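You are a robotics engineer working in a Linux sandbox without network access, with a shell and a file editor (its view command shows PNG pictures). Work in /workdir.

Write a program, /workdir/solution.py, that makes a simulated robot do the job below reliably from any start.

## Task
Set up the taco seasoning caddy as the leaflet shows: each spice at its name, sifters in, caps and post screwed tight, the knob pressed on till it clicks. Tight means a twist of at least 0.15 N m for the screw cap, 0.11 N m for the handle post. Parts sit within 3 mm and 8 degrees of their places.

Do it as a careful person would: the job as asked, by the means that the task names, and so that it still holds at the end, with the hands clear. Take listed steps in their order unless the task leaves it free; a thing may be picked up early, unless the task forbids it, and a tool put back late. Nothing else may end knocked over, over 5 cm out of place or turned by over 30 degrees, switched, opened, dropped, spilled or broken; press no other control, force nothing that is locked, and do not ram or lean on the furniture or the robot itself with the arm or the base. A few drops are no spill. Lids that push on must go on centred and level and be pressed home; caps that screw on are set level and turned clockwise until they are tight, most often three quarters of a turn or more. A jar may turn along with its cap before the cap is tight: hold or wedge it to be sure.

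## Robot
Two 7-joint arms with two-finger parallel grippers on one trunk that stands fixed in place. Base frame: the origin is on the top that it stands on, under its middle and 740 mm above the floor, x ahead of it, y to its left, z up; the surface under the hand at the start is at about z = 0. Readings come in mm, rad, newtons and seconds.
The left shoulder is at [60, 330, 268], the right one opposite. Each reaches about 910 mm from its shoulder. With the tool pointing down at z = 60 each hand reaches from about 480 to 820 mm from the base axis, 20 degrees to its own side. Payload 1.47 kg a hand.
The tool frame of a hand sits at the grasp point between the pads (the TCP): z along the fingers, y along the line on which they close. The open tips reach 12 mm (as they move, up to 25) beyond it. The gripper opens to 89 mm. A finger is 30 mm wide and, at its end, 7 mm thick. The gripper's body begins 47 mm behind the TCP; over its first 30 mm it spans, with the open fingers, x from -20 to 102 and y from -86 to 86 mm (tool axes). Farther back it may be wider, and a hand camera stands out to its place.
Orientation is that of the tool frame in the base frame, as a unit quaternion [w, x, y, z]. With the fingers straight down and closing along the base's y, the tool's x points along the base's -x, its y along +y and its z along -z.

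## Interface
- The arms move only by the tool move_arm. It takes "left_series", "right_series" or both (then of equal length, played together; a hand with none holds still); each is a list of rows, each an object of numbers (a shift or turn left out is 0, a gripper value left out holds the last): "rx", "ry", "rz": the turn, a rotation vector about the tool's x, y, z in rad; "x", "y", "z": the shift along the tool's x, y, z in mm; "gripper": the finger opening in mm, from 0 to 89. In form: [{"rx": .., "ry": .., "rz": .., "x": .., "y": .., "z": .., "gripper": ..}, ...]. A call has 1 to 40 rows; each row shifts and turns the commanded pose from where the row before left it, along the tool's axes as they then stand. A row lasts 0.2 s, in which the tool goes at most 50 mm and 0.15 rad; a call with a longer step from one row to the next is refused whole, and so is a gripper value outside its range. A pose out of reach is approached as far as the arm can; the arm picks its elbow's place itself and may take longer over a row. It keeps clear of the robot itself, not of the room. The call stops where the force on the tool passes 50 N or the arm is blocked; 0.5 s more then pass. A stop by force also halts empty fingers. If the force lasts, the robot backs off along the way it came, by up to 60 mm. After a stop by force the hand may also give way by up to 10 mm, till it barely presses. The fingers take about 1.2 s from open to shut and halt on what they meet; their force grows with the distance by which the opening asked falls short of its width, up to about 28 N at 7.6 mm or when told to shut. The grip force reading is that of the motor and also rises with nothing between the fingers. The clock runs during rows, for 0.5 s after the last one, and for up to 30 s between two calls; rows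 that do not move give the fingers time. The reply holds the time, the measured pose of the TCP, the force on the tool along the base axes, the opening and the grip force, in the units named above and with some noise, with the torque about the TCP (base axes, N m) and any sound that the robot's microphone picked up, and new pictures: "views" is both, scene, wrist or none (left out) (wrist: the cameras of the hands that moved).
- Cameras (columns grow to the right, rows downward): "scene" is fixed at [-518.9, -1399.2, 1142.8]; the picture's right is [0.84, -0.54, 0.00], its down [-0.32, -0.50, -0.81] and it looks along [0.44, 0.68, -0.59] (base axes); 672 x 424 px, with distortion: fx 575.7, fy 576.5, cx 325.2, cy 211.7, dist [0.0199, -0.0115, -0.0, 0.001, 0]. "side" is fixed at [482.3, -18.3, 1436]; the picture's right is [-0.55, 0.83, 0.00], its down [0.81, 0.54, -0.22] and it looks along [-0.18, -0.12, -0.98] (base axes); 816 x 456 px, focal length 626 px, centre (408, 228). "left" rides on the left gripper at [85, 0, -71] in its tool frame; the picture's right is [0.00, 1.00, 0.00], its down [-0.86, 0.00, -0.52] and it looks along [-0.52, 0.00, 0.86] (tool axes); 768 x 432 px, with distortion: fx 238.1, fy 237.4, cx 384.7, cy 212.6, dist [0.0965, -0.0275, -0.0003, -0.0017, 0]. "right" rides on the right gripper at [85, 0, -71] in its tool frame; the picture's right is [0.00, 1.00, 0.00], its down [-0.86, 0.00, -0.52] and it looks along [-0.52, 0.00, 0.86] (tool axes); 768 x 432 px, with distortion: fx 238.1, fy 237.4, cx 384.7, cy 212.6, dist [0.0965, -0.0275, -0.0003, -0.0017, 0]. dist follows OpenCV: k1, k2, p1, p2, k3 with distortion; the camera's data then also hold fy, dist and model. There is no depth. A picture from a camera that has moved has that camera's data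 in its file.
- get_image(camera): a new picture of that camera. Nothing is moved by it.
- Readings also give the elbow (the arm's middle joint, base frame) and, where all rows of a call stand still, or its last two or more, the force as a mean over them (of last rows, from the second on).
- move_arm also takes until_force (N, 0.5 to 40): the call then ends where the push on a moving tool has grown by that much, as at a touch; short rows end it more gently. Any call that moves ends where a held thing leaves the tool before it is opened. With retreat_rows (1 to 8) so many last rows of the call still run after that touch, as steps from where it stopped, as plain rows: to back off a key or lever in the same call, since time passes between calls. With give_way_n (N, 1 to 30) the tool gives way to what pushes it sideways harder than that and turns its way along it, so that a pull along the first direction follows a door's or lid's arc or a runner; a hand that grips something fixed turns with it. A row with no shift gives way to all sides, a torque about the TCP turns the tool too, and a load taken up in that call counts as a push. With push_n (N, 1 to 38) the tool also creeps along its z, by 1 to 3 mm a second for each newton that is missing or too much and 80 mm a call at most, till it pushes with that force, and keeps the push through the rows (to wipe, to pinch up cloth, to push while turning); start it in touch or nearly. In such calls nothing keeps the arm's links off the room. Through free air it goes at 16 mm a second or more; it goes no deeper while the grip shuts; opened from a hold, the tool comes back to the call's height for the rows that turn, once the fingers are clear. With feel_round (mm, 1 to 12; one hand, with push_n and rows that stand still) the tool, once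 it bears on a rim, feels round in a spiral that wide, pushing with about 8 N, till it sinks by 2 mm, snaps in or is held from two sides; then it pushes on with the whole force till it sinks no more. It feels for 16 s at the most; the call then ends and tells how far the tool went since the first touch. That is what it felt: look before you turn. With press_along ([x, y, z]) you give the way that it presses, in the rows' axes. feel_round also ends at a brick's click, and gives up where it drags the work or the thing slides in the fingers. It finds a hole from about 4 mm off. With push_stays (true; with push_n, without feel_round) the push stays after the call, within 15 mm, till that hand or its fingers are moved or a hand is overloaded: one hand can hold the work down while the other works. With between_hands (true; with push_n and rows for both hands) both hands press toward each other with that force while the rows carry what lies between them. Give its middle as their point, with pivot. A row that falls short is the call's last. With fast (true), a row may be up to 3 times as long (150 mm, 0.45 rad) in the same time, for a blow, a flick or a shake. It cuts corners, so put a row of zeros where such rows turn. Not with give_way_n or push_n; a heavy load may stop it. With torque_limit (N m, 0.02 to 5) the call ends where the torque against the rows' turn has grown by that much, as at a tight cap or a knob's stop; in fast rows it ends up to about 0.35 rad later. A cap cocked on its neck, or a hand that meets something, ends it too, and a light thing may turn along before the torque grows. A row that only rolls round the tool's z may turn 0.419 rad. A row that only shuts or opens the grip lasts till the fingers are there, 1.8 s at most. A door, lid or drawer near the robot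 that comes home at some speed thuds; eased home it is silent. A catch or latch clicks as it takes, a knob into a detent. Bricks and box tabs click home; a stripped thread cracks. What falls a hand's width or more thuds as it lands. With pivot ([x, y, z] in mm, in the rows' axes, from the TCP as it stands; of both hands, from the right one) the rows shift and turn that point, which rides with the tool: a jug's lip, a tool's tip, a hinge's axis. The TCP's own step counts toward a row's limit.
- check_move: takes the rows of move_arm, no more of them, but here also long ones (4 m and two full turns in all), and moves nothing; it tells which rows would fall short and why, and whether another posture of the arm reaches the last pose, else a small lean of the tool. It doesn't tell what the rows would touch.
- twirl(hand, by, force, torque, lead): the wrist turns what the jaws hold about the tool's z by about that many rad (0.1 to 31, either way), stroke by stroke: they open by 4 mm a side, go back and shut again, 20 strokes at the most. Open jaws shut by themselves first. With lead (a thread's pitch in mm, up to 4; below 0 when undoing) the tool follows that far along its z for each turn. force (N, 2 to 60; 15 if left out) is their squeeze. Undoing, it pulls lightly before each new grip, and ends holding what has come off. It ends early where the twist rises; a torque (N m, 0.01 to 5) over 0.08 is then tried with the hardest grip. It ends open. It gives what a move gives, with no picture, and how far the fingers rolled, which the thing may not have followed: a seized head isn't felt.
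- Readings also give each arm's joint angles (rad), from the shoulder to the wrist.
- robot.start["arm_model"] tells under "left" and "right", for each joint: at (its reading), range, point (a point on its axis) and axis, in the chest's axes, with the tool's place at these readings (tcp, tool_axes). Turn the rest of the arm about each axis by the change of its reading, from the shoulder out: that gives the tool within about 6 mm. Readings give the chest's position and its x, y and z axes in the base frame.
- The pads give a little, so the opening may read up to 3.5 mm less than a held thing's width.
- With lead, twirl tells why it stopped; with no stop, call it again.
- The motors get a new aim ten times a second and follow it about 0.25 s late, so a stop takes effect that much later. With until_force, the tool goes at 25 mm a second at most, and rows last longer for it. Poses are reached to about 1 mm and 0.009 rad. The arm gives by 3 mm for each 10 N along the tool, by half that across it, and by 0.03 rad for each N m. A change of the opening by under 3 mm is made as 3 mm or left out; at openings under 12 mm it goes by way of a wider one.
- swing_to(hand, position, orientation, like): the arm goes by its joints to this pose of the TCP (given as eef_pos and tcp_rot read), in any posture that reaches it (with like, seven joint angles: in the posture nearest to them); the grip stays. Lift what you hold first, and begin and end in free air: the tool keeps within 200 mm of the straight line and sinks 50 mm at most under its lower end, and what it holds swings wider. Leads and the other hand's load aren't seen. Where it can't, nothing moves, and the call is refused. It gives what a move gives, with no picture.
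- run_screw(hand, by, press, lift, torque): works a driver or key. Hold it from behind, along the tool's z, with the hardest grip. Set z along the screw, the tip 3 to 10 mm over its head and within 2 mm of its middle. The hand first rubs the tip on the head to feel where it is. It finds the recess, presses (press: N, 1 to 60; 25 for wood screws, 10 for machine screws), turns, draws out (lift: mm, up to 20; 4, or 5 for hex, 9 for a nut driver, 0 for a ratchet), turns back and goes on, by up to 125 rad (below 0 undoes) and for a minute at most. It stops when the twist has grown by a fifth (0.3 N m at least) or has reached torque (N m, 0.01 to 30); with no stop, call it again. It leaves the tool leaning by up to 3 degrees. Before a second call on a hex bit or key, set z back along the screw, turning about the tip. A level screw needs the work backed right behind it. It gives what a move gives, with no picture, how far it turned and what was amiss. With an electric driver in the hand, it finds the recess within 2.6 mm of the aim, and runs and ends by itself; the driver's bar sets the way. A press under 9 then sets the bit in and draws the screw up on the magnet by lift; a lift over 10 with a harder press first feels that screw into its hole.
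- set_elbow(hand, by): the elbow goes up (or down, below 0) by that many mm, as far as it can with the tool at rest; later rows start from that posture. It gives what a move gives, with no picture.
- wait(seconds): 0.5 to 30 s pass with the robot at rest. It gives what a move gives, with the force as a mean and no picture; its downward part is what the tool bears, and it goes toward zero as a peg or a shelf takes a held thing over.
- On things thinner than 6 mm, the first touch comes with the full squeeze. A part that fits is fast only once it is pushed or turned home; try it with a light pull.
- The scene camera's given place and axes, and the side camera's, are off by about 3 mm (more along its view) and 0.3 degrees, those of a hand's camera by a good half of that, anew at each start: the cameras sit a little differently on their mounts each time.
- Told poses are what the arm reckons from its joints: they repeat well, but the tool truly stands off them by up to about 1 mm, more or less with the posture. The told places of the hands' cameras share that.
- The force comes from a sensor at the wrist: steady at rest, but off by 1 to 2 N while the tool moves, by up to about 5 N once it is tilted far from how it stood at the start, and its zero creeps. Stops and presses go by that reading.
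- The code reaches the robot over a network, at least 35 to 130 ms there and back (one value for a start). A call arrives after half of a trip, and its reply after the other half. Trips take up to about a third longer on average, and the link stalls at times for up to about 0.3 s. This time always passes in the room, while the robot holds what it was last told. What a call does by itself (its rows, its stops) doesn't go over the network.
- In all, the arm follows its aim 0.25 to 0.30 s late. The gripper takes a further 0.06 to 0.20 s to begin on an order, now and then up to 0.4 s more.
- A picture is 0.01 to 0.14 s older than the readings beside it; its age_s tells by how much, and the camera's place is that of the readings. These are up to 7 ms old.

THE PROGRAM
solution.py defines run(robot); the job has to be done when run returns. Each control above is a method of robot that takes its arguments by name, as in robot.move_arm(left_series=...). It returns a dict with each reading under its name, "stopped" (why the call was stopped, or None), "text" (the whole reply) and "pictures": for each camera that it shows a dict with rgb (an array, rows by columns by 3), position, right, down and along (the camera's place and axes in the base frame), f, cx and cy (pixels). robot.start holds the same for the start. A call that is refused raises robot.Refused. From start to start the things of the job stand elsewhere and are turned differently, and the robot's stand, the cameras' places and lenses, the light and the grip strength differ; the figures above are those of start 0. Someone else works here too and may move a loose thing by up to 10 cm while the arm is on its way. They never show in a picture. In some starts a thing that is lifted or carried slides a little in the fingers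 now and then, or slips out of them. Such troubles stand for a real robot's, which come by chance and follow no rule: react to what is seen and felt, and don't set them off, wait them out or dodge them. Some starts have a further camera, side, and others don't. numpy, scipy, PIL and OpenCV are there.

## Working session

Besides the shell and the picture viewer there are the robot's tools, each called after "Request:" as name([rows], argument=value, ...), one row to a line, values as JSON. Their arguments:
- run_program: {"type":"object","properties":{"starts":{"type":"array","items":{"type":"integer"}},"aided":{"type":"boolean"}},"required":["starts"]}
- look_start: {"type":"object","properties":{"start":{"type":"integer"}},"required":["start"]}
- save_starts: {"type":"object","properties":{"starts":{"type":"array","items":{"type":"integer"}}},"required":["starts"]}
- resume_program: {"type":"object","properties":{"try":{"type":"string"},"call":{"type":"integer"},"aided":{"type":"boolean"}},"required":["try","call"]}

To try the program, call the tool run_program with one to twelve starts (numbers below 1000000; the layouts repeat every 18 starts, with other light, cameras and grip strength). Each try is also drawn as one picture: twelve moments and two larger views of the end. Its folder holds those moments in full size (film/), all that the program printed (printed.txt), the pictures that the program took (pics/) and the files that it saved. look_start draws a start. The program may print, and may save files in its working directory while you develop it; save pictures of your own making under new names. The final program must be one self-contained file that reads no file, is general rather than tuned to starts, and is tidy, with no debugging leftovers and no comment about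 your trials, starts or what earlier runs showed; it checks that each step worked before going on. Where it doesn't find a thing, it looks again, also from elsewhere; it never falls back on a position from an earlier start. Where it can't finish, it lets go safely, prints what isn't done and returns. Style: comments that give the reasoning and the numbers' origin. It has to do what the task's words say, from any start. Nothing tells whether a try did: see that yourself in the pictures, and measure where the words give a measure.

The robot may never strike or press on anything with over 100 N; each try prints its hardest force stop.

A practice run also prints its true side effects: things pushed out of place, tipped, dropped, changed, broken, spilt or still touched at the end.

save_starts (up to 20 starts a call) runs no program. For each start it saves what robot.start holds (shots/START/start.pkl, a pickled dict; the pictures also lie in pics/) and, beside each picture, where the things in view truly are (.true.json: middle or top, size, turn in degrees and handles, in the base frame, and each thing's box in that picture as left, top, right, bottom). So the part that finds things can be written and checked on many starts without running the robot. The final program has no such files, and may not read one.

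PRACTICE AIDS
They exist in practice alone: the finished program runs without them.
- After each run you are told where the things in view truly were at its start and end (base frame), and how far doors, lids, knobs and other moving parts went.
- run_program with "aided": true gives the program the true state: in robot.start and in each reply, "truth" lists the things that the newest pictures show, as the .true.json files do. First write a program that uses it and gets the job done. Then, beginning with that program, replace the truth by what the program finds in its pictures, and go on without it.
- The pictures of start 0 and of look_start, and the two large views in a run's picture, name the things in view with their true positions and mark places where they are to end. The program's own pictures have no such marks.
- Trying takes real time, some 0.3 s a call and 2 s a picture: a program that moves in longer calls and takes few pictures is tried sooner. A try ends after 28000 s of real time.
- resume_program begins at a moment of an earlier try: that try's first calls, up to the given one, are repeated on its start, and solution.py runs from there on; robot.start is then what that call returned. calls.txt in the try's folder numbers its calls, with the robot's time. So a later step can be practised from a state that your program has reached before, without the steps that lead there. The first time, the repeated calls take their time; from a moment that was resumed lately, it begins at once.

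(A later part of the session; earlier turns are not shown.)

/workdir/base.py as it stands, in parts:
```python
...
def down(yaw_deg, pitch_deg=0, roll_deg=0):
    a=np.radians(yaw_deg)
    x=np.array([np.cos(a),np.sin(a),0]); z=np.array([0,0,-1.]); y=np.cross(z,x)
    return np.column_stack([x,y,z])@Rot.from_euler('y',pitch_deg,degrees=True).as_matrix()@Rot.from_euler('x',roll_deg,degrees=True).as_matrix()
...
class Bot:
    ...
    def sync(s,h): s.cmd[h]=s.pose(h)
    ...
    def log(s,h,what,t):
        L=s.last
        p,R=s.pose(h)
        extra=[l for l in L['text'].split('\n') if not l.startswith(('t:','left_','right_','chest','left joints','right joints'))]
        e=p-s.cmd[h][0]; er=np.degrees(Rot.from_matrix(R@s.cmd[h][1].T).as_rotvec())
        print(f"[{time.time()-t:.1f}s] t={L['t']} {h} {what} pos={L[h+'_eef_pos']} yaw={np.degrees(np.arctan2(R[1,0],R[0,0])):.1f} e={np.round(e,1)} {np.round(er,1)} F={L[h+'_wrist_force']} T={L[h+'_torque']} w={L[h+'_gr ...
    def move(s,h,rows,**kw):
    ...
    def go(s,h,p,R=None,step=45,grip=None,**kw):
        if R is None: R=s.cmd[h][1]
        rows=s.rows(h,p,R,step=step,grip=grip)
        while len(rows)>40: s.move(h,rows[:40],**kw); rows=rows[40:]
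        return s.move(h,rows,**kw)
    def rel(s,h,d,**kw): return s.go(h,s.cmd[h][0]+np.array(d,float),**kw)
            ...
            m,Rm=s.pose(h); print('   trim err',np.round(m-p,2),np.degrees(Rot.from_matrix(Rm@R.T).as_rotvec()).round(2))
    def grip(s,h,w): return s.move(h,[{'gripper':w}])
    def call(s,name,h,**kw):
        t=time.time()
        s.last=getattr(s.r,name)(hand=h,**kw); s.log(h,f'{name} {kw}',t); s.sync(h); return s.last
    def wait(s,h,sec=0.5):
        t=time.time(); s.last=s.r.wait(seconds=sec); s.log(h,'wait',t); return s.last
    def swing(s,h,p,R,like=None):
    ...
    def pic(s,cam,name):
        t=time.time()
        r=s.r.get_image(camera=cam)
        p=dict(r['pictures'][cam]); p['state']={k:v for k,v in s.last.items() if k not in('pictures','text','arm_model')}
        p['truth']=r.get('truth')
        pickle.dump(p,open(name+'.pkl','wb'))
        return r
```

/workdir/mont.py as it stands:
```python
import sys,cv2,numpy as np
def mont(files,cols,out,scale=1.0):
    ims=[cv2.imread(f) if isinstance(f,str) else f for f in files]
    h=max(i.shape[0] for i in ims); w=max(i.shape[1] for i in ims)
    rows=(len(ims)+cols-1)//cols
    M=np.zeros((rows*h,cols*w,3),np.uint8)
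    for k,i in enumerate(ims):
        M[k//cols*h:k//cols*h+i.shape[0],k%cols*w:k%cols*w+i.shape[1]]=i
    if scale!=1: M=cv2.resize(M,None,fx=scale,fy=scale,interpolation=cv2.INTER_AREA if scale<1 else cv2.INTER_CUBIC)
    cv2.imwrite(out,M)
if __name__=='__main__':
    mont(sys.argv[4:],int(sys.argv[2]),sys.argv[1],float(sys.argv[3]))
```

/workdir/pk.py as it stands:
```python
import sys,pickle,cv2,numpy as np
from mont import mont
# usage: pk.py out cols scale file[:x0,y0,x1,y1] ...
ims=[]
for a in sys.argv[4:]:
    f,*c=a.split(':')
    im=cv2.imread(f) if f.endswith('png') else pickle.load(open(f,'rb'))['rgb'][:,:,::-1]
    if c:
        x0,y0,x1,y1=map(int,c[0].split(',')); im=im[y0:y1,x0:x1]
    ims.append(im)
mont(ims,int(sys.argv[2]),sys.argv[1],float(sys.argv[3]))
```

Request:
resume_program(try="005_start6", call=37, aided=true)

```text
start 6: the program ran to its end; ended at 164 s after 50 calls; force stops 0; side effects: none; picture: runs/006_start6/film.png
truly, at the start (base frame, mm): chilli shaker middle [364.0, 345.0, 48.0], turned -85.0 degrees; cumin shaker middle [178.0, 339.0, 41.0], turned -46.0 degrees; paprika shaker middle [282.0, 235.0, 48.0], turned 19.0 degrees; garlic shaker middle [166.0, 219.0, 41.0], turned 124.0 degrees; oregano shaker middle [450.0, 272.0, 48.0], turned 87.0 degrees; sifter insert middle [299.0, -203.0, 14.0], turned 50.0 degrees; sifter insert middle [175.0, -147.0, 7.0], turned 120.0 degrees; sifter insert middle [242.0, -289.0, 14.0], turned -4.0 degrees; sifter insert middle [300.0, -353.0, 14.0], turned 89.0 degrees; sifter insert middle [174.0, -228.0, 7.0], turned -26.0 degrees; screw cap middle [383.0, -190.0, 19.0], turned -90.0 degrees; screw cap middle [383.0, -265.0, 19.0], turned -90.0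 degrees; screw cap middle [407.0, -398.0, 15.0], turned 24.0 degrees; screw cap middle [448.0, -190.0, 19.0], turned -90.0 degrees; screw cap middle [474.0, -297.0, 19.0], turned -44.0 degrees; handle post middle [458.0, 345.0, 76.0], turned -93.0 degrees
truly, at the end (base frame, mm): chilli shaker middle [364.0, 345.0, 48.0], turned -85.0 degrees; cumin shaker middle [178.0, 339.0, 41.0], turned -46.0 degrees; paprika shaker middle [408.0, -22.0, 57.0], turned 55.0 degrees; garlic shaker middle [166.0, 219.0, 41.0], turned 124.0 degrees; oregano shaker middle [450.0, 272.0, 48.0], turned 87.0 degrees; sifter insert middle [430.0, 9.0, 73.0], turned 45.0 degrees; sifter insert middle [175.0, -147.0, 7.0], turned 120.0 degrees; sifter insert middle [244.0, -290.0, 14.0], turned -4.0 degrees; sifter insert middle [302.0, -354.0, 14.0], turned 89.0 degrees; sifter insert middle [174.0, -228.0, 7.0], turned -26.0 degrees; screw cap middle [380.0, -127.0, 12.0], turned -94.0 degrees; screw cap middle [416.0, -153.0, 19.0], turned 97.0 degrees; screw cap middle [408.0, -399.0, 15.0], turned 23.0 degrees; screw cap middle [450.0, -191.0, 19.0], turned -90.0 degrees; screw cap middle [475.0, -297.0, 19.0], turned -44.0 degrees; handle post middle [232.0, -55.0, 28.0], turned 121.0 degrees
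w=21.6 gf=28.2 
[1.4s] t=112.5 left n=3  pos=[344.2, -1.0, 165.5] yaw=-169.8 e=[ 0.2 -1.   0.5] [-0.1 -0.   0.2] F=[-0.1, 0.2, -0.3] T=[-0.03, -0.01, 0.01] w=21.6 gf=27.6 
[1.8s] t=113.9 left n=9 {'until_force': 4} pos=[344.2, -1.2, 162.3] yaw=-169.8 e=[ 0.2 -1.2 22.3] [-0.1  0.1  0.2] F=[0.1, 0.1, 0.8] T=[0.02, 0.05, 0.01] w=21.6 gf=28.5 ["stopped in row 4 (left hand): the force on the tool changed by as much as was asked; the commanded pose now lies on the row's line, as far along as the tool got"]
[1.7s] t=115.0 left wait pos=[344.2, -1.4, 162.3] yaw=-169.8 e=[ 0.2 -1.4  0. ] [-0.1 -0.   0.2] F=[0.3, -0.3, 0.2] T=[0.05, 0.04, 0.0] w=21.6 gf=27.8 
[32.6s] t=132.3 left n=3 {'push_n': 8, 'feel_round': 4} pos=[344.4, -1.1, 160.6] yaw=-170.2 e=[ 0.4 -1.1 -1.7] [-0.8 -0.3 -0.2] F=[-0.5, -1.5, 8.0] T=[-0.08, 0.12, 0.0] w=21.6 gf=28.1 ['the left tool went since the first touch: [-0.2, 0.7, -1.4]']
[23.0s] t=150.1 left twirl {'by': 20, 'force': 20, 'torque': 0.18, 'lead': 1.25} pos=[344.4, -1.0, 157.7] yaw=-20.0 e=[ 0.   0.1 -2.9] [  0.3   0.4 150.2] F=[0.0, 0.0, 0.3] T=[0.01, 0.02, 0.0] w=0.0 gf=22.6 ['fingers rolled: 0.524', 'strokes: 1', 'stopped: the grip shut on nothing']
    [('paprika shaker', [408.0, -22.0, 57.0], 55.0, 66, [21.0, 93.0]), ('sifter insert', [430.0, 9.0, 73.0], 45.0, 66, [54.0, 92.0])]
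[2.0s] t=152.3 left twirl {'by': 20, 'force': 20, 'torque': 0.18, 'lead': 1.25} pos=[344.4, -1.0, 157.7] yaw=-20.0 e=[0. 0. 0.] [0. 0. 0.] F=[0.0, 0.1, 0.2] T=[0.0, 0.01, 0.0] w=0.0 gf=22.3 ['fingers rolled: 0.0', 'strokes: 0', 'stopped: the jaws are shut, and hold nothing']
    [('paprika shaker', [408.0, -22.0, 57.0], 55.0, 66, [21.0, 93.0]), ('sifter insert', [430.0, 9.0, 73.0], 45.0, 66, [54.0, 92.0])]
[1.0s] t=153.5 left n=2  pos=[344.2, -1.1, 238.6] yaw=-20.0 e=[-0.2 -0.1  0.9] [-0.2 -0.2 -0. ] F=[0.3, -0.1, 0.2] T=[0.03, 0.04, 0.01] w=0.0 gf=23.0 
[4.3s] t=158.2 left n=20  pos=[330.2, 300.1, 300.5] yaw=179.9 e=[0.2 0.1 0.5] [ 0.   0.1 -0.1] F=[0.0, -0.1, 0.2] T=[0.02, 0.01, 0.01] w=0.0 gf=22.9 
[1.4s] t=159.4 right n=3  pos=[440.4, -382.3, 149.8] yaw=-179.9 e=[ 0.4 -0.3 -0.2] [-0.2  0.1  0.1] F=[0.1, 0.4, -0.2] T=[-0.05, 0.01, 0.0] w=55.2 gf=0.0 
[1.7s] t=161.4 right n=2  pos=[491.2, -382.5, 100.3] yaw=-179.9 e=[ 0.2 -0.5  0.3] [-0.2 -0.2  0.1] F=[0.0, 0.0, -0.7] T=[0.0, -0.01, 0.0] w=55.2 gf=0.0 
[1.8s] t=163.6 right n=7  pos=[491.2, -383.0, 100.3] yaw=129.9 e=[ 0.2 -1.   0.3] [ 0.1 -0.  -0.1] F=[-0.3, -0.1, -0.1] T=[0.01, -0.04, 0.0] w=55.2 gf=0.1
```

```bash
cd /workdir; cat > lg.sh <<'E'
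grep -v "^\[{" $1/printed.txt | sed 's/^\[[0-9.]*s\] //; s/stopped in row/STOP/; s/the force on the tool changed by as much as was asked; the commanded pose now lies on the row.s line, as far along as the tool got/touch/' | cut -c1-${3:-260} | sed -n "${2:-p}"
E
d=runs/006_start6; sh lg.sh $d 1,34p; python3 pk.py tmp/m2.png 4 1.6 $d/{s_done,c_pre,c_on,c_tw0,c_done,p_pre,p_on,k_above}.pkl:234,100,534,380
```

```text
t=47.1 right n=1  pos=[397.4, -38.7, 141.5] yaw=159.9 e=[ 0.   0.1 -0.5] [-0.  -0.1 -0.1] F=[-0.2, -0.3, 0.0] T=[0.05, -0.03, 0.01] w=14.0 gf=0.0 
t=48.9 right n=6 {'push_n': 20} pos=[399.6, -36.8, 136.1] yaw=160.0 e=[ 2.2  2.  -5.9] [ 0.4 -0.4 -0. ] F=[-4.0, -2.9, 20.6] T=[-0.12, 0.12, 0.01] w=14.8 gf=1.2 
t=51.3 right n=6 {'push_n': 30} pos=[400.7, -36.5, 135.4] yaw=159.8 e=[ 1.1  0.3 -0.7] [-0.2  0.  -0.1] F=[-6.5, -5.5, 28.2] T=[-0.22, 0.26, 0.02] w=12.0 gf=6.1 
t=53.1 right n=6 {'push_n': 37} pos=[400.8, -36.5, 135.0] yaw=159.8 e=[ 0.1  0.  -0.4] [ 0.2 -0.   0. ] F=[-8.8, -8.3, 36.4] T=[-0.4, 0.37, 0.02] w=12.5 gf=8.1 
t=54.5 right n=1  pos=[394.7, -41.2, 148.9] yaw=160.0 e=[ -2.7  -2.4 -21.1] [-0.5  0.4 -0. ] F=[-0.3, 0.2, -0.2] T=[-0.02, -0.04, 0.0] w=55.2 gf=0.0 
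    [('paprika shaker', [399.0, -39.0, 63.0], 54.0, 0, [22.0, 104.0]), ('sifter insert', [399.0, -38.0, 104.0], 50.0, 1, [97.0, 110.0]), ('handle post', [458.0, 345.0, 76.0], -93.0, 0, [7.0, 144.0])]
t=56.4 right n=6  pos=[379.7, -267.1, 131.2] yaw=160.0 e=[ -3.3  -2.1 -18.8] [-0.3  0.4 -0. ] F=[-0.4, -0.1, -0.9] T=[0.01, -0.06, 0.0] w=60.1 gf=0.0 
t=58.4 right n=3  pos=[384.6, -266.1, 28.9] yaw=160.0 e=[ 1.6 -1.1 -9.1] [-0. -0. -0.] F=[3.2, 1.1, 7.9] T=[-0.09, 0.34, 0.01] w=54.7 gf=10.7 
t=60.8 right n=1  pos=[385.4, -265.5, 30.7] yaw=160.2 e=[ 2.4 -0.5 -7.3] [-0.  -0.   0.2] F=[-3.7, 1.8, 26.1] T=[0.24, 0.24, 0.02] w=42.8 gf=27.2 
t=61.6 right n=1  pos=[379.6, -267.8, 51.0] yaw=160.2 e=[ -3.4  -2.8 -19. ] [-0.6  0.6  0.2] F=[0.2, 0.3, -0.7] T=[-0.05, 0.02, 0.0] w=42.8 gf=26.7 
t=63.6 right n=3  pos=[378.7, -132.4, 50.1] yaw=160.1 e=[ -4.3  -2.4 -19.9] [-0.5  0.3  0.1] F=[0.2, 0.2, -0.3] T=[-0.02, 0.03, 0.0] w=42.8 gf=27.1 
t=64.6 right n=2  pos=[380.0, -132.6, 130.9] yaw=160.1 e=[ -3.   -2.6 -19.1] [-0.5  0.3  0.1] F=[-0.1, 0.1, -0.4] T=[-0.02, -0.03, 0.0] w=42.4 gf=26.2 
t=65.9 right n=3  pos=[396.4, -38.1, 135.5] yaw=160.1 e=[ -1.    0.7 -14.5] [ 0.2 -0.3  0.1] F=[1.1, -0.3, 8.6] T=[0.23, -0.11, -0.04] w=42.4 gf=25.9 
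t=67.1 right n=3  pos=[394.0, -40.9, 122.4] yaw=160.2 e=[ -3.4  -2.1 -20.6] [-0.5  0.3  0.2] F=[-0.2, 0.2, -0.2] T=[-0.03, -0.03, 0.0] w=42.4 gf=26.4 
t=69.4 right n=12 {'until_force': 4} pos=[394.6, -40.7, 106.2] yaw=160.1 e=[-2.8 -1.9 -1.8] [-0.4  0.2  0.1] F=[-0.5, 0.1, 0.9] T=[-0.03, -0.07, 0.0] w=42.4 gf=26.0 ["STOP 8 (right hand): touch"]
t=70.5 right wait pos=[394.5, -40.8, 106.2] yaw=160.1 e=[-2.9 -2.   0. ] [-0.4  0.2  0.1] F=[-0.3, 0.4, 0.3] T=[-0.08, -0.03, 0.0] w=42.4 gf=26.1 
    [('paprika shaker', [409.0, -22.0, 57.0], 55.0, 67, [21.0, 93.0]), ('sifter insert', [431.0, 9.0, 73.0], 45.0, 66, [53.0, 92.0]), ('screw cap', [397.0, -42.0, 95.0], -98.0, 1, [83.0, 107.0]), ('handle post', [458.0, 345.0, 76.0], -93.0, 0, [7.0, 144.0])]
t=94.9 right twirl {'by': 12, 'force': 20, 'torque': 0.25, 'lead': 3} pos=[393.9, -40.4, 102.3] yaw=59.7 e=[-3.5 -1.6 -3.9] [  -0.6   -0.4 -100.3] F=[-0.3, 0.4, -0.2] T=[-0.06, -0.05, 0.0] w=0.0 gf=22.8 ['fingers rolled: 4.887', 'strokes: 2', 'stopped: the gri
    [('paprika shaker', [409.0, -22.0, 57.0], 55.0, 66, [21.0, 93.0]), ('sifter insert', [431.0, 8.0, 73.0], 45.0, 65, [54.0, 92.0]), ('handle post', [458.0, 345.0, 76.0], -93.0, 0, [7.0, 144.0])]
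t=97.1 right twirl {'by': 12, 'force': 20, 'torque': 0.25, 'lead': 3} pos=[393.9, -40.4, 102.3] yaw=59.7 e=[0. 0. 0.] [0. 0. 0.] F=[-0.3, 0.3, 0.3] T=[-0.06, -0.05, 0.0] w=0.0 gf=22.9 ['fingers rolled: 0.0', 'strokes: 0', 'stopped: the jaws are shut, and hold 
    [('paprika shaker', [409.0, -22.0, 57.0], 55.0, 66, [21.0, 93.0]), ('sifter insert', [431.0, 8.0, 73.0], 45.0, 65, [54.0, 92.0]), ('handle post', [458.0, 345.0, 76.0], -93.0, 0, [7.0, 144.0])]
t=98.2 right n=2  pos=[393.6, -40.1, 182.1] yaw=59.7 e=[-0.3  0.3 -0.2] [ 0.1 -0.1  0. ] F=[-0.5, 0.3, -0.5] T=[-0.06, -0.08, -0.01] w=0.0 gf=22.8 
t=101.9 right n=15  pos=[380.4, -330.7, 249.7] yaw=180.0 e=[ 0.4 -0.7 -0.3] [ 0.2 -0.3  0. ] F=[-0.1, -0.3, -0.8] T=[0.03, -0.03, 0.0] w=0.0 gf=22.6 
t=103.5 left n=4  pos=[457.8, 344.9, 230.2] yaw=-170.0 e=[-0.2 -0.1  0.2] [-0.1  0.1 -0. ] F=[0.5, 0.1, 0.2] T=[-0.01, 0.08, 0.0] w=50.0 gf=0.0 
t=104.8 left n=3  pos=[457.2, 344.7, 133.3] yaw=-169.9 e=[-0.8 -0.3  0.3] [-0.1  0.1  0.1] F=[-0.4, -0.1, -0.1] T=[0.01, -0.02, -0.01] w=50.0 gf=0.2 
t=106.4 left n=1  pos=[457.2, 344.7, 133.3] yaw=-169.9 e=[-0.8 -0.3  0.3] [-0.2 -0.   0.1] F=[0.1, 0.1, 0.3] T=[0.01, 0.05, 0.0] w=21.6 gf=27.9 
t=107.7 left n=3  pos=[457.7, 344.6, 259.6] yaw=-169.9 e=[-0.3 -0.4 -0.4] [-0.1  0.1  0.1] F=[0.2, 0.0, -0.3] T=[0.01, 0.03, 0.0] w=21.6 gf=28.0 
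t=110.2 left n=9  pos=[343.8, -0.7, 260.4] yaw=-169.8 e=[-0.2 -0.7  0.4] [-0.1 -0.   0.2] F=[0.0, 0.1, -0.4] T=[0.0, 0.01, 0.0] w=21.6 gf=27.6 
t=111.3 left n=2  pos=[344.2, -0.2, 170.0] yaw=-169.8 e=[ 0.2 -0.2  0. ] [-0.1  0.1  0.2] F=[0.4, 0.2, -0.3] T=[-0.01, 0.06, 0.01] w=21.6 gf=28.2 
t=112.5 left n=3  pos=[344.2, -1.0, 165.5] yaw=-169.8 e=[ 0.2 -1.   0.5] [-0.1 -0.   0.2] F=[-0.1, 0.2, -0.3] T=[-0.03, -0.01, 0.01] w=21.6 gf=27.6 
t=113.9 left n=9 {'until_force': 4} pos=[344.2, -1.2, 162.3] yaw=-169.8 e=[ 0.2 -1.2 22.3] [-0.1  0.1  0.2] F=[0.1, 0.1, 0.8] T=[0.02, 0.05, 0.01] w=21.6 gf=28.5 ["STOP 4 (left hand): touch"]
t=115.0 left wait pos=[344.2, -1.4, 162.3] yaw=-169.8 e=[ 0.2 -1.4  0. ] [-0.1 -0.   0.2] F=[0.3, -0.3, 0.2] T=[0.05, 0.04, 0.0] w=21.6 gf=27.8 
t=132.3 left n=3 {'push_n': 8, 'feel_round': 4} pos=[344.4, -1.1, 160.6] yaw=-170.2 e=[ 0.4 -1.1 -1.7] [-0.8 -0.3 -0.2] F=[-0.5, -1.5, 8.0] T=[-0.08, 0.12, 0.0] w=21.6 gf=28.1 ['the left tool went since the first touch: [-0.2, 0.7, -1.4]']
t=150.1 left twirl {'by': 20, 'force': 20, 'torque': 0.18, 'lead': 1.25} pos=[344.4, -1.0, 157.7] yaw=-20.0 e=[ 0.   0.1 -2.9] [  0.3   0.4 150.2] F=[0.0, 0.0, 0.3] T=[0.01, 0.02, 0.0] w=0.0 gf=22.6 ['fingers rolled: 0.524', 'strokes: 1', 'stopped: the grip sh
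```

View /workdir/tmp/m2.png

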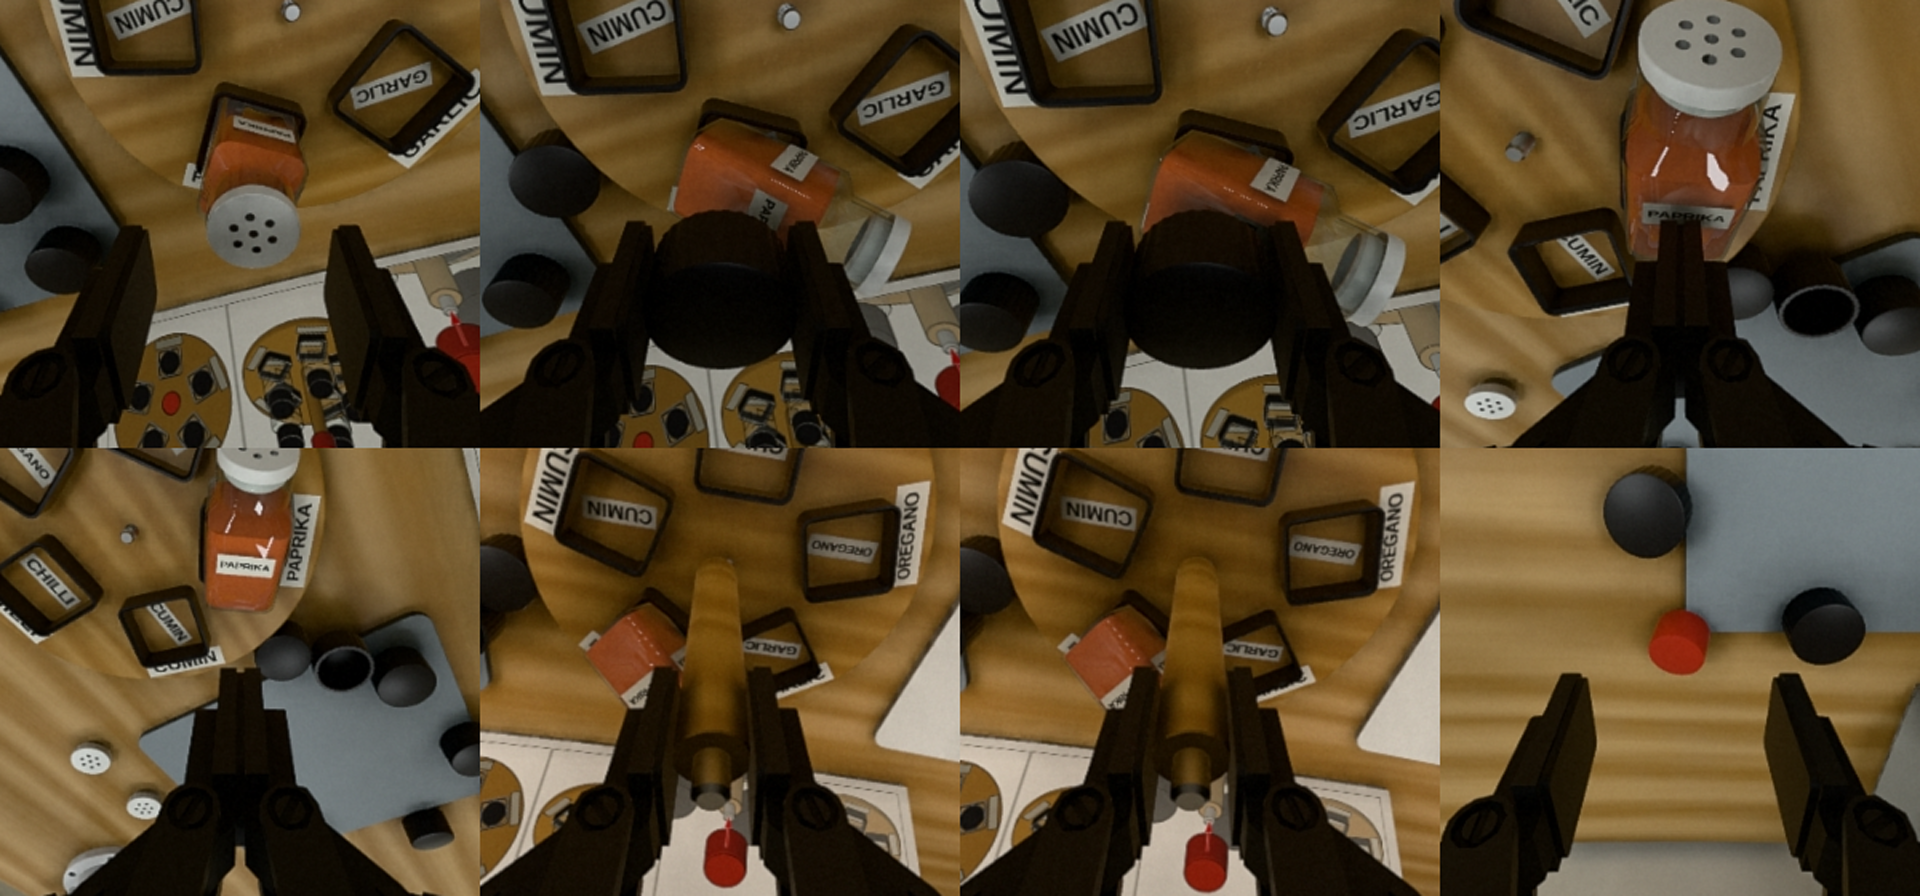

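```bash
cd /workdir
python3 - <<'E'
s=open('/workdir/base.py').read()
s=s.replace("    def grip(s","""    def lift(s,h,dz,**kw):
        s.move(h,[dict(z=-dz/3,**kw)]*3); s.sync(h)
    def grip(s""")
open('/workdir/base.py','w').write(s)
E
cat > exp.py <<'E'
def run(robot):
    b=Bot(robot)
    def tr(name):
        r=b.pic('right',name); print('   ',[(t['name'],t['centre'],t['yaw'],t['tilt'],t['foot_top_z']) for t in r['truth'] if t['centre'][2]>55])
    C=np.array([344,0.]); a=np.radians(324); pk=C+66*np.array([np.cos(a),np.sin(a)])
    h='right'; R=down(160)
    q=b.last[h+'_joint angles']
    b.swing(h,[*pk,160],R,like=q)
    for d in ([0,3,0],[0,3,0],[0,-3,0],[0,-3,0],[3,0,0],[3,0,0],[-3,0,0],[-3,0,0],[0,0,3],[0,0,3],[0,0,-3],[0,0,-3]):
        b.rel(h,d,step=0.6)
    for d in ([0,.4,0],)*4+([0.4,0,0],)*4:
        b.rel(h,d)
    b.go(h,[*pk,142],R,grip=14)
    try:
        b.move(h,[{}]*8,push_n=37,give_way_n=2)
    except robot.Refused as e: print(e); b.move(h,[{}]*8,push_n=37)
    b.lift(h,50)
    b.go(h,[*pk,170],R,grip=55); tr('s_done')
    # cap
    b.go(h,[383,-265,150],grip=60)
    b.go(h,[383,-265,38]);
    b.grip(h,0)
    b.go(h,[383,-265,70]); b.go(h,[383,-130,70]); b.go(h,[383,-130,165]); b.go(h,[*pk,165]); print(b.last['text'])
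    b.move(h,[{'rz':-0.4}]*12);print(b.last['text'])
    b.go(h,[*pk,150],step=3); b.pic(h,'c_pre')
    b.rel(h,[0,0,-35],step=3,until_force=4); b.wait(h); tr('c_on')
    for i in range(14):
        b.move(h,[{'rz':0.2}]*2,push_n=6,torque_limit=0.25)
        if b.last['stopped']: break
    tr('c_1')
    b.call('twirl',h,by=12,force=20,torque=0.25,lead=3); tr(f'c_tw')
    b.lift(h,60); b.pic(h,'c_done')
E
cat base.py exp.py > solution.py
```

```text
(no output)
```

Request:
resume_program(try="005_start6", call=37, aided=true)

```text
start 6: the program ran to its end; ended at 144 s after 58 calls; force stops 0; side effects: none; picture: runs/007_start6/film.png
truly, at the start (base frame, mm): chilli shaker middle [364.0, 345.0, 48.0], turned -85.0 degrees; cumin shaker middle [178.0, 339.0, 41.0], turned -46.0 degrees; paprika shaker middle [282.0, 235.0, 48.0], turned 19.0 degrees; garlic shaker middle [166.0, 219.0, 41.0], turned 124.0 degrees; oregano shaker middle [450.0, 272.0, 48.0], turned 87.0 degrees; sifter insert middle [299.0, -203.0, 14.0], turned 50.0 degrees; sifter insert middle [175.0, -147.0, 7.0], turned 120.0 degrees; sifter insert middle [242.0, -289.0, 14.0], turned -4.0 degrees; sifter insert middle [300.0, -353.0, 14.0], turned 89.0 degrees; sifter insert middle [174.0, -228.0, 7.0], turned -26.0 degrees; screw cap middle [383.0, -190.0, 19.0], turned -90.0 degrees; screw cap middle [383.0, -265.0, 19.0], turned -90.0 degrees; screw cap middle [407.0, -398.0, 15.0], turned 24.0 degrees; screw cap middle [448.0, -190.0, 19.0], turned -90.0 degrees; screw cap middle [474.0, -297.0, 19.0], turned -44.0 degrees; handle post middle [458.0, 345.0, 76.0], turned -93.0 degrees
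truly, at the end (base frame, mm): chilli shaker middle [364.0, 345.0, 48.0], turned -85.0 degrees; cumin shaker middle [178.0, 339.0, 41.0], turned -46.0 degrees; paprika shaker middle [398.0, -39.0, 63.0], turned 54.0 degrees; garlic shaker middle [166.0, 219.0, 41.0], turned 124.0 degrees; oregano shaker middle [450.0, 272.0, 48.0], turned 87.0 degrees; sifter insert middle [399.0, -38.0, 103.0], turned 50.0 degrees; sifter insert middle [175.0, -147.0, 7.0], turned 120.0 degrees; sifter insert middle [242.0, -289.0, 14.0], turned -4.0 degrees; sifter insert middle [300.0, -353.0, 14.0], turned 89.0 degrees; sifter insert middle [174.0, -228.0, 7.0], turned -26.0 degrees; screw cap middle [383.0, -190.0, 19.0], turned -90.0 degrees; screw cap middle [398.0, -39.0, 102.0], turned -88.0 degrees; screw cap middle [407.0, -398.0, 15.0], turned 24.0 degrees; screw cap middle [448.0, -190.0, 19.0], turned -90.0 degrees; screw cap middle [474.0, -297.0, 19.0], turned -44.0 degrees; handle post middle [458.0, 345.0, 76.0], turned -93.0 degrees
4 gf=26.2 
[2.7s] t=107.7 right n=2 {'push_n': 6, 'torque_limit': 0.25} pos=[397.3, -39.6, 125.9] yaw=107.8 e=[ 0.2  0.1 -0.3] [-0.   0.1  0.2] F=[3.1, 4.4, 5.9] T=[0.12, -0.31, 0.03] w=42.4 gf=26.1 
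[2.7s] t=108.7 right n=2 {'push_n': 6, 'torque_limit': 0.25} pos=[397.5, -40.0, 125.8] yaw=85.1 e=[ 0.2 -0.4 -0.1] [-0.3  0.3  0.2] F=[1.6, 3.0, 6.2] T=[0.1, -0.12, 0.01] w=42.4 gf=25.8 
[3.0s] t=109.7 right n=2 {'push_n': 6, 'torque_limit': 0.25} pos=[397.2, -40.4, 125.6] yaw=61.8 e=[-0.3 -0.4 -0.2] [ 0.1  0.2 -0.4] F=[1.6, 3.3, 4.1] T=[0.15, -0.02, 0.02] w=42.4 gf=25.6 
[2.7s] t=110.8 right n=2 {'push_n': 6, 'torque_limit': 0.25} pos=[397.0, -39.9, 125.4] yaw=39.2 e=[-0.2  0.5 -0.2] [-0.   0.1  0.3] F=[1.8, 4.2, 3.9] T=[0.24, -0.02, 0.02] w=42.4 gf=25.7 
[2.7s] t=111.8 right n=2 {'push_n': 6, 'torque_limit': 0.25} pos=[397.4, -39.6, 124.8] yaw=15.9 e=[ 0.4  0.3 -0.6] [ 0.5  0.2 -0.4] F=[1.9, 5.1, 5.8] T=[0.32, 0.01, 0.02] w=42.4 gf=25.7 
[3.0s] t=112.8 right n=2 {'push_n': 6, 'torque_limit': 0.25} pos=[397.5, -39.1, 124.5] yaw=-6.7 e=[ 0.1  0.5 -0.3] [ 0.  -0.2  0.4] F=[2.6, 6.1, 3.0] T=[0.49, -0.1, 0.02] w=42.4 gf=25.8 
[3.1s] t=113.8 right n=2 {'push_n': 6, 'torque_limit': 0.25} pos=[397.8, -39.3, 124.4] yaw=-29.8 e=[ 0.3 -0.2 -0.1] [ 0.2 -0.3 -0.2] F=[3.5, 4.8, 4.1] T=[0.52, -0.26, 0.03] w=42.4 gf=25.5 
[2.8s] t=114.9 right n=2 {'push_n': 6, 'torque_limit': 0.25} pos=[398.6, -39.9, 123.9] yaw=-53.0 e=[ 0.8 -0.6 -0.5] [-0.5 -0.2 -0.3] F=[4.0, 3.4, 5.9] T=[0.36, -0.38, 0.02] w=42.4 gf=25.6 
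    [('paprika shaker', [398.0, -39.0, 63.0], 53.0, 0, [22.0, 104.0]), ('sifter insert', [399.0, -39.0, 104.0], 48.0, 0, [97.0, 110.0]), ('screw cap', [398.0, -39.0, 103.0], 50.0, 0, [92.0, 115.0]), ('handle post', [458.0, 345.0, 76.0], -93.0, 0, [7.0, 144.0])]
[41.7s] t=142.2 right twirl {'by': 12, 'force': 20, 'torque': 0.25, 'lead': 3} pos=[399.5, -37.8, 122.8] yaw=37.2 e=[ 0.9  2.1 -1.1] [ 0.1  0.8 90.2] F=[0.0, 0.3, -0.5] T=[-0.05, -0.01, -0.01] w=63.6 gf=0.1 ['fingers rolled: 2.513', 'strokes: 3', 'stopped: the twist at the wrist rose to the torque asked for']
    [('paprika shaker', [398.0, -39.0, 63.0], 54.0, 0, [22.0, 104.0]), ('sifter insert', [399.0, -38.0, 103.0], 50.0, 0, [97.0, 110.0]), ('screw cap', [398.0, -39.0, 102.0], -88.0, 0, [90.0, 113.0]), ('handle post', [458.0, 345.0, 76.0], -93.0, 0, [7.0, 144.0])]
[0.9s] t=143.5 right n=3  pos=[400.0, -37.6, 183.2] yaw=37.2 e=[-0.2 -0.4  0.4] [0. 0. 0.] F=[0.0, 0.2, -0.3] T=[-0.04, -0.01, -0.01] w=63.6 gf=0.0
```

```bash
cd /workdir; sh lg.sh runs/007_start6 p 330 | grep -v "^left_\|^right_[etwgm]\|^chest"| sed 's/yaw=160.[0-9] //; s/yaw=159.[0-9] //'
```

```text
t=46.5 right swing q=[0.899, 0.005, -0.187, 2.243, -0.002, 0.894, -2.077] pos=[397.3, -38.6, 160.3] e=[-0.1  0.2  0.3] [-0.  -0.1 -0.1] F=[-0.3, -0.5, -0.3] T=[0.07, -0.04, 0.0] w=7.1 gf=0.0 
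t=48.2 right n=5  pos=[398.0, -35.5, 160.4] e=[0.6 0.3 0.4] [-0.  -0.1 -0.1] F=[-0.4, -0.4, -0.2] T=[0.06, -0.07, 0.0] w=7.1 gf=0.0 
t=49.8 right n=5  pos=[397.6, -32.2, 160.2] e=[0.2 0.6 0.2] [-0.  -0.1 -0.1] F=[0.3, -0.4, -0.2] T=[0.06, 0.04, 0.0] w=7.1 gf=0.0 
t=51.5 right n=5  pos=[398.0, -35.4, 160.3] e=[0.6 0.4 0.3] [-0.  -0.1 -0.1] F=[0.0, -0.3, -0.5] T=[0.03, 0.0, 0.0] w=7.1 gf=0.1 
t=53.1 right n=5  pos=[397.6, -37.9, 159.8] e=[ 0.2  0.9 -0.2] [-0.  -0.1 -0.1] F=[-0.5, -0.2, -0.2] T=[0.03, -0.07, 0.0] w=7.1 gf=0.0 
t=54.7 right n=5  pos=[400.6, -38.0, 160.1] e=[0.2 0.8 0.1] [-0.  -0.1 -0.1] F=[-0.2, 0.3, -0.1] T=[-0.04, -0.03, 0.0] w=7.1 gf=0.1 
t=56.4 right n=5  pos=[404.1, -38.5, 160.0] e=[0.7 0.3 0. ] [-0.  -0.1 -0.1] F=[-0.3, 0.1, -0.3] T=[-0.03, -0.06, 0.0] w=7.1 gf=0.1 
t=58.0 right n=5  pos=[400.6, -38.2, 160.0] e=[0.2 0.6 0. ] [-0.  -0.1 -0.1] F=[-0.2, 0.4, -0.4] T=[-0.06, -0.04, 0.0] w=7.1 gf=0.1 
t=59.6 right n=5  pos=[397.8, -38.4, 159.9] e=[ 0.4  0.4 -0.1] [-0.  -0.1 -0.1] F=[0.0, 0.0, -0.2] T=[0.0, -0.01, 0.0] w=7.1 gf=0.0 
t=61.3 right n=5  pos=[398.2, -38.2, 163.0] e=[0.8 0.6 0. ] [-0.  -0.1 -0.1] F=[0.0, 0.0, 0.0] T=[-0.01, -0.01, 0.0] w=7.1 gf=0.0 
t=62.9 right n=5  pos=[397.9, -38.5, 166.2] e=[0.5 0.3 0.2] [-0.  -0.1 -0.1] F=[0.1, 0.2, -0.3] T=[-0.03, 0.02, -0.01] w=7.1 gf=0.1 
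t=64.5 right n=5  pos=[397.9, -38.5, 164.0] e=[0.5 0.3 1. ] [-0.  -0.1 -0.1] F=[-0.1, 0.0, -0.1] T=[0.01, -0.01, -0.01] w=7.1 gf=0.1 
t=66.2 right n=5  pos=[397.9, -38.6, 160.7] e=[0.5 0.2 0.7] [-0.  -0.1 -0.1] F=[0.0, 0.0, -0.2] T=[0.0, 0.0, 0.0] w=7.1 gf=0.1 
t=67.0 right n=1  pos=[398.0, -38.5, 160.8] e=[ 0.6 -0.1  0.8] [-0.  -0.1 -0.1] F=[0.2, -0.1, -0.1] T=[0.01, 0.02, 0.0] w=7.1 gf=0.0 
t=67.8 right n=1  pos=[398.1, -37.5, 160.8] e=[0.7 0.5 0.8] [-0.  -0.1 -0.1] F=[0.2, -0.2, 0.0] T=[0.03, 0.03, 0.0] w=7.1 gf=0.0 
t=68.7 right n=1  pos=[398.1, -37.7, 160.8] e=[ 0.7 -0.1  0.8] [-0.  -0.1 -0.1] F=[0.4, -0.1, 0.1] T=[0.02, 0.07, 0.0] w=7.1 gf=0.0 
t=69.5 right n=1  pos=[398.1, -36.6, 160.8] e=[0.7 0.6 0.8] [-0.  -0.1 -0.1] F=[0.3, -0.1, -0.2] T=[0.02, 0.04, 0.01] w=7.1 gf=0.1 
t=70.3 right n=1  pos=[398.1, -36.7, 160.7] e=[0.3 0.5 0.7] [-0.  -0.1 -0.1] F=[0.4, -0.4, -0.2] T=[0.06, 0.06, 0.0] w=7.1 gf=0.1 
t=71.2 right n=1  pos=[398.1, -36.7, 160.7] e=[-0.1  0.5  0.7] [-0.  -0.1 -0.1] F=[0.3, -0.2, -0.2] T=[0.03, 0.05, 0.01] w=7.1 gf=0.1 
t=72.0 right n=1  pos=[399.3, -37.0, 160.7] e=[0.7 0.2 0.7] [-0.  -0.1 -0.1] F=[0.0, 0.2, -0.2] T=[-0.03, -0.01, 0.0] w=7.1 gf=0.1 
t=72.8 right n=1  pos=[399.2, -36.9, 160.7] e=[0.2 0.3 0.7] [-0.  -0.1 -0.1] F=[0.3, 0.0, -0.4] T=[0.0, 0.03, 0.0] w=7.1 gf=0.1 
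t=74.2 right n=1  pos=[397.8, -38.6, 142.4] e=[0.4 0.2 0.4] [-0.  -0.1 -0.1] F=[-0.4, 0.3, -0.1] T=[-0.05, -0.07, 0.0] w=14.0 gf=0.2 
t=77.0 right n=8 {'push_n': 37, 'give_way_n': 2} pos=[398.7, -38.0, 134.0] e=[ 1.3  0.8 -8. ] [-0.4 -0.1 -0.3] F=[-2.3, -3.9, 33.4] T=[-0.26, 0.16, 0.0] w=14.4 gf=1.8 
t=78.3 right n=3  pos=[394.0, -42.0, 163.8] e=[ -4.7  -4.3 -20.2] [-0.3  1.   0.5] F=[-0.1, 0.2, -0.1] T=[-0.02, -0.02, -0.01] w=13.6 gf=0.0 
t=79.7 right n=1  pos=[397.3, -38.2, 170.0] e=[-0.1  0.6  0. ] [-0.2  0.  -0.2] F=[-0.2, 0.0, -0.1] T=[0.0, -0.04, 0.0] w=55.2 gf=0.0 
    [('paprika shaker', [397.0, -39.0, 63.0], 54.0, 0, [22.0, 104.0]), ('sifter insert', [398.0, -38.0, 104.0], 49.0, 0, [97.0, 110.0]), ('handle post', [458.0, 345.0, 76.0], -93.0, 0, [7.0, 144.0])]
t=81.6 right n=6  pos=[381.9, -264.7, 150.6] e=[-1.1  0.3  0.6] [-0.1  0.1 -0.1] F=[0.2, 0.1, -0.6] T=[-0.02, 0.03, -0.01] w=60.3 gf=0.0 
t=82.8 right n=3  pos=[382.2, -265.5, 39.2] e=[-0.8 -0.5  1.2] [-0.3  0.3 -0.3] F=[0.4, 0.3, -0.2] T=[-0.03, 0.04, 0.0] w=60.3 gf=0.0 
t=84.8 right n=1  pos=[382.0, -264.8, 39.1] e=[-1.   0.2  1.1] [-0.3  0.2 -0.3] F=[-0.2, 0.2, 0.1] T=[-0.03, -0.03, 0.01] w=42.8 gf=26.7 
t=85.6 right n=1  pos=[382.0, -265.0, 70.9] e=[-1.   0.   0.9] [-0.3  0.2 -0.3] F=[0.0, 0.2, -0.3] T=[-0.02, 0.0, 0.0] w=42.8 gf=26.9 
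t=87.0 right n=3  pos=[382.2, -129.5, 70.6] e=[-0.8  0.5  0.6] [-0.3  0.2 -0.3] F=[-0.1, 0.2, -0.2] T=[-0.04, -0.01, 0.0] w=42.8 gf=27.0 
t=88.3 right n=3  pos=[382.5, -129.1, 165.7] e=[-0.5  0.9  0.7] [-0.3  0.2 -0.3] F=[0.1, 0.6, -0.4] T=[-0.09, 0.01, 0.0] w=42.8 gf=27.2 
t=90.3 right n=3  pos=[397.1, -38.9, 165.0] e=[-0.3 -0.1  0. ] [-0.3  0.2 -0.3] F=[-0.1, 0.3, -0.1] T=[-0.05, -0.02, 0.0] w=42.8 gf=26.9 
t: 90.3
right_joint angles: [0.922, 0.002, -0.209, 2.229, -0.002, 0.918, -2.075]
right joints allow a turn about the tool's z of: [5.061, -0.873]
t=94.2 right n=12  pos=[397.2, -39.4, 165.2] yaw=-90.6 e=[-0.2 -0.6  0.2] [-1.000e-01 -5.000e-01 -1.656e+02] F=[-0.1, 0.1, -0.1] T=[-0.03, -0.03, 0.0] w=42.4 gf=26.2 ['right hand out of reach, approached as far as the arm can: row 5 (row 5: joint 7 at its end (1 is at the shoulder); short by 0.0 mm and 0.087 rad)']
t: 94.2
right_joint angles: [2.717, -1.787, -1.059, 2.101, -1.506, 2.124, -3.063]
right hand out of reach, approached as far as the arm can: row 5 (row 5: joint 7 at its end (1 is at the shoulder); short by 0.0 mm and 0.087 rad)
right joints allow a turn about the tool's z of: [6.109, 0.0]
t=96.6 right n=5  pos=[397.3, -39.5, 151.0] yaw=-91.2 e=[-0.1 -0.7  1. ] [  -0.5   -1.  -166.2] F=[-0.2, 0.6, 0.0] T=[-0.09, -0.04, 0.0] w=42.4 gf=26.7 
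t=99.3 right n=12 {'until_force': 4} pos=[397.1, -41.9, 128.1] yaw=-91.6 e=[-0.3 -3.1 13.1] [  -0.6   -0.9 -166.6] F=[2.5, 0.4, -0.2] T=[0.01, -0.18, -0.01] w=42.4 gf=26.5 ["STOP 10 (right hand): touch"]
t=100.3 right wait pos=[397.0, -41.8, 128.1] yaw=-91.6 e=[-0.4 -3.   0. ] [  -0.6   -0.9 -166.6] F=[2.6, 0.3, -0.2] T=[-0.02, -0.23, -0.01] w=42.4 gf=25.9 
    [('paprika shaker', [397.0, -40.0, 64.0], 54.0, 2, [22.0, 106.0]), ('sifter insert', [397.0, -41.0, 104.0], 50.0, 2, [97.0, 112.0]), ('screw cap', [397.0, -41.0, 108.0], 13.0, 2, [95.0, 120.0]), ('handle post', [458.0, 345.0, 76.0], -93.0, 0, [7.0, 144.0])]
t=101.5 right n=2 {'push_n': 6, 'torque_limit': 0.25} pos=[396.4, -41.5, 127.7] yaw=-114.9 e=[-1.  -2.7 -0.4] [  -1.1   -0.7 -167. ] F=[0.4, 0.7, 7.3] T=[-0.1, -0.03, 0.01] w=42.4 gf=26.6 
t=102.5 right n=2 {'push_n': 6, 'torque_limit': 0.25} pos=[396.7, -40.3, 127.3] yaw=-137.7 e=[ 0.3  1.2 -0.4] [0.2 0.4 0.1] F=[-0.3, 1.8, 5.6] T=[0.08, 0.06, 0.02] w=42.4 gf=26.4 
t=103.5 right n=2 {'push_n': 6, 'torque_limit': 0.25} pos=[396.4, -40.2, 127.0] yaw=-160.5 e=[-0.3  0.1 -0.3] [ 0.5 -0.1  0.1] F=[0.4, 4.6, 4.4] T=[0.34, 0.04, 0.03] w=42.4 gf=26.0 
t=104.5 right n=2 {'push_n': 6, 'torque_limit': 0.25} pos=[396.4, -39.8, 126.6] yaw=176.4 e=[ 0.   0.4 -0.4] [ 0.2 -0.4 -0.1] F=[2.3, 6.4, 3.9] T=[0.4, -0.09, 0.04] w=42.4 gf=26.4 
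t=105.6 right n=2 {'push_n': 6, 'torque_limit': 0.25} pos=[396.8, -39.7, 126.3] yaw=153.7 e=[ 0.4  0.1 -0.3] [ 0.  -0.4  0.1] F=[2.9, 5.1, 5.9] T=[0.36, -0.12, 0.03] w=42.4 gf=25.8 
t=106.6 right n=2 {'push_n': 6, 'torque_limit': 0.25} pos=[397.1, -39.7, 126.2] yaw=130.6 e=[ 0.3  0.  -0.1] [-0.2 -0.2 -0.2] F=[2.8, 5.6, 5.3] T=[0.31, -0.29, 0.03] w=42.4 gf=26.2 
t=107.7 right n=2 {'push_n': 6, 'torque_limit': 0.25} pos=[397.3, -39.6, 125.9] yaw=107.8 e=[ 0.2  0.1 -0.3] [-0.   0.1  0.2] F=[3.1, 4.4, 5.9] T=[0.12, -0.31, 0.03] w=42.4 gf=26.1 
t=108.7 right n=2 {'push_n': 6, 'torque_limit': 0.25} pos=[397.5, -40.0, 125.8] yaw=85.1 e=[ 0.2 -0.4 -0.1] [-0.3  0.3  0.2] F=[1.6, 3.0, 6.2] T=[0.1, -0.12, 0.01] w=42.4 gf=25.8 
t=109.7 right n=2 {'push_n': 6, 'torque_limit': 0.25} pos=[397.2, -40.4, 125.6] yaw=61.8 e=[-0.3 -0.4 -0.2] [ 0.1  0.2 -0.4] F=[1.6, 3.3, 4.1] T=[0.15, -0.02, 0.02] w=42.4 gf=25.6 
t=110.8 right n=2 {'push_n': 6, 'torque_limit': 0.25} pos=[397.0, -39.9, 125.4] yaw=39.2 e=[-0.2  0.5 -0.2] [-0.   0.1  0.3] F=[1.8, 4.2, 3.9] T=[0.24, -0.02, 0.02] w=42.4 gf=25.7 
t=111.8 right n=2 {'push_n': 6, 'torque_limit': 0.25} pos=[397.4, -39.6, 124.8] yaw=15.9 e=[ 0.4  0.3 -0.6] [ 0.5  0.2 -0.4] F=[1.9, 5.1, 5.8] T=[0.32, 0.01, 0.02] w=42.4 gf=25.7 
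t=112.8 right n=2 {'push_n': 6, 'torque_limit': 0.25} pos=[397.5, -39.1, 124.5] yaw=-6.7 e=[ 0.1  0.5 -0.3] [ 0.  -0.2  0.4] F=[2.6, 6.1, 3.0] T=[0.49, -0.1, 0.02] w=42.4 gf=25.8 
t=113.8 right n=2 {'push_n': 6, 'torque_limit': 0.25} pos=[397.8, -39.3, 124.4] yaw=-29.8 e=[ 0.3 -0.2 -0.1] [ 0.2 -0.3 -0.2] F=[3.5, 4.8, 4.1] T=[0.52, -0.26, 0.03] w=42.4 gf=25.5 
t=114.9 right n=2 {'push_n': 6, 'torque_limit': 0.25} pos=[398.6, -39.9, 123.9] yaw=-53.0 e=[ 0.8 -0.6 -0.5] [-0.5 -0.2 -0.3] F=[4.0, 3.4, 5.9] T=[0.36, -0.38, 0.02] w=42.4 gf=25.6 
    [('paprika shaker', [398.0, -39.0, 63.0], 53.0, 0, [22.0, 104.0]), ('sifter insert', [399.0, -39.0, 104.0], 48.0, 0, [97.0, 110.0]), ('screw cap', [398.0, -39.0, 103.0], 50.0, 0, [92.0, 115.0]), ('handle post', [458.0, 345.0, 76.0], -93.0, 0, [7.0, 144.0])]
t=142.2 right twirl {'by': 12, 'force': 20, 'torque': 0.25, 'lead': 3} pos=[399.5, -37.8, 122.8] yaw=37.2 e=[ 0.9  2.1 -1.1] [ 0.1  0.8 90.2] F=[0.0, 0.3, -0.5] T=[-0.05, -0.01, -0.01] w=63.6 gf=0.1 ['fingers rolled: 2.513', 'strokes: 3', 'stopped: the twist at the wrist rose to the torque asked for']
    [('paprika shaker', [398.0, -39.0, 63.0], 54.0, 0, [22.0, 104.0]), ('sifter insert', [399.0, -38.0, 103.0], 50.0, 0, [97.0, 110.0]), ('screw cap', [398.0, -39.0, 102.0], -88.0, 0, [90.0, 113.0]), ('handle post', [458.0, 345.0, 76.0], -93.0, 0, [7.0, 144.0])]
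t=143.5 right n=3  pos=[400.0, -37.6, 183.2] yaw=37.2 e=[-0.2 -0.4  0.4] [0. 0. 0.] F=[0.0, 0.2, -0.3] T=[-0.04, -0.01, -0.01] w=63.6 gf=0.0 
```

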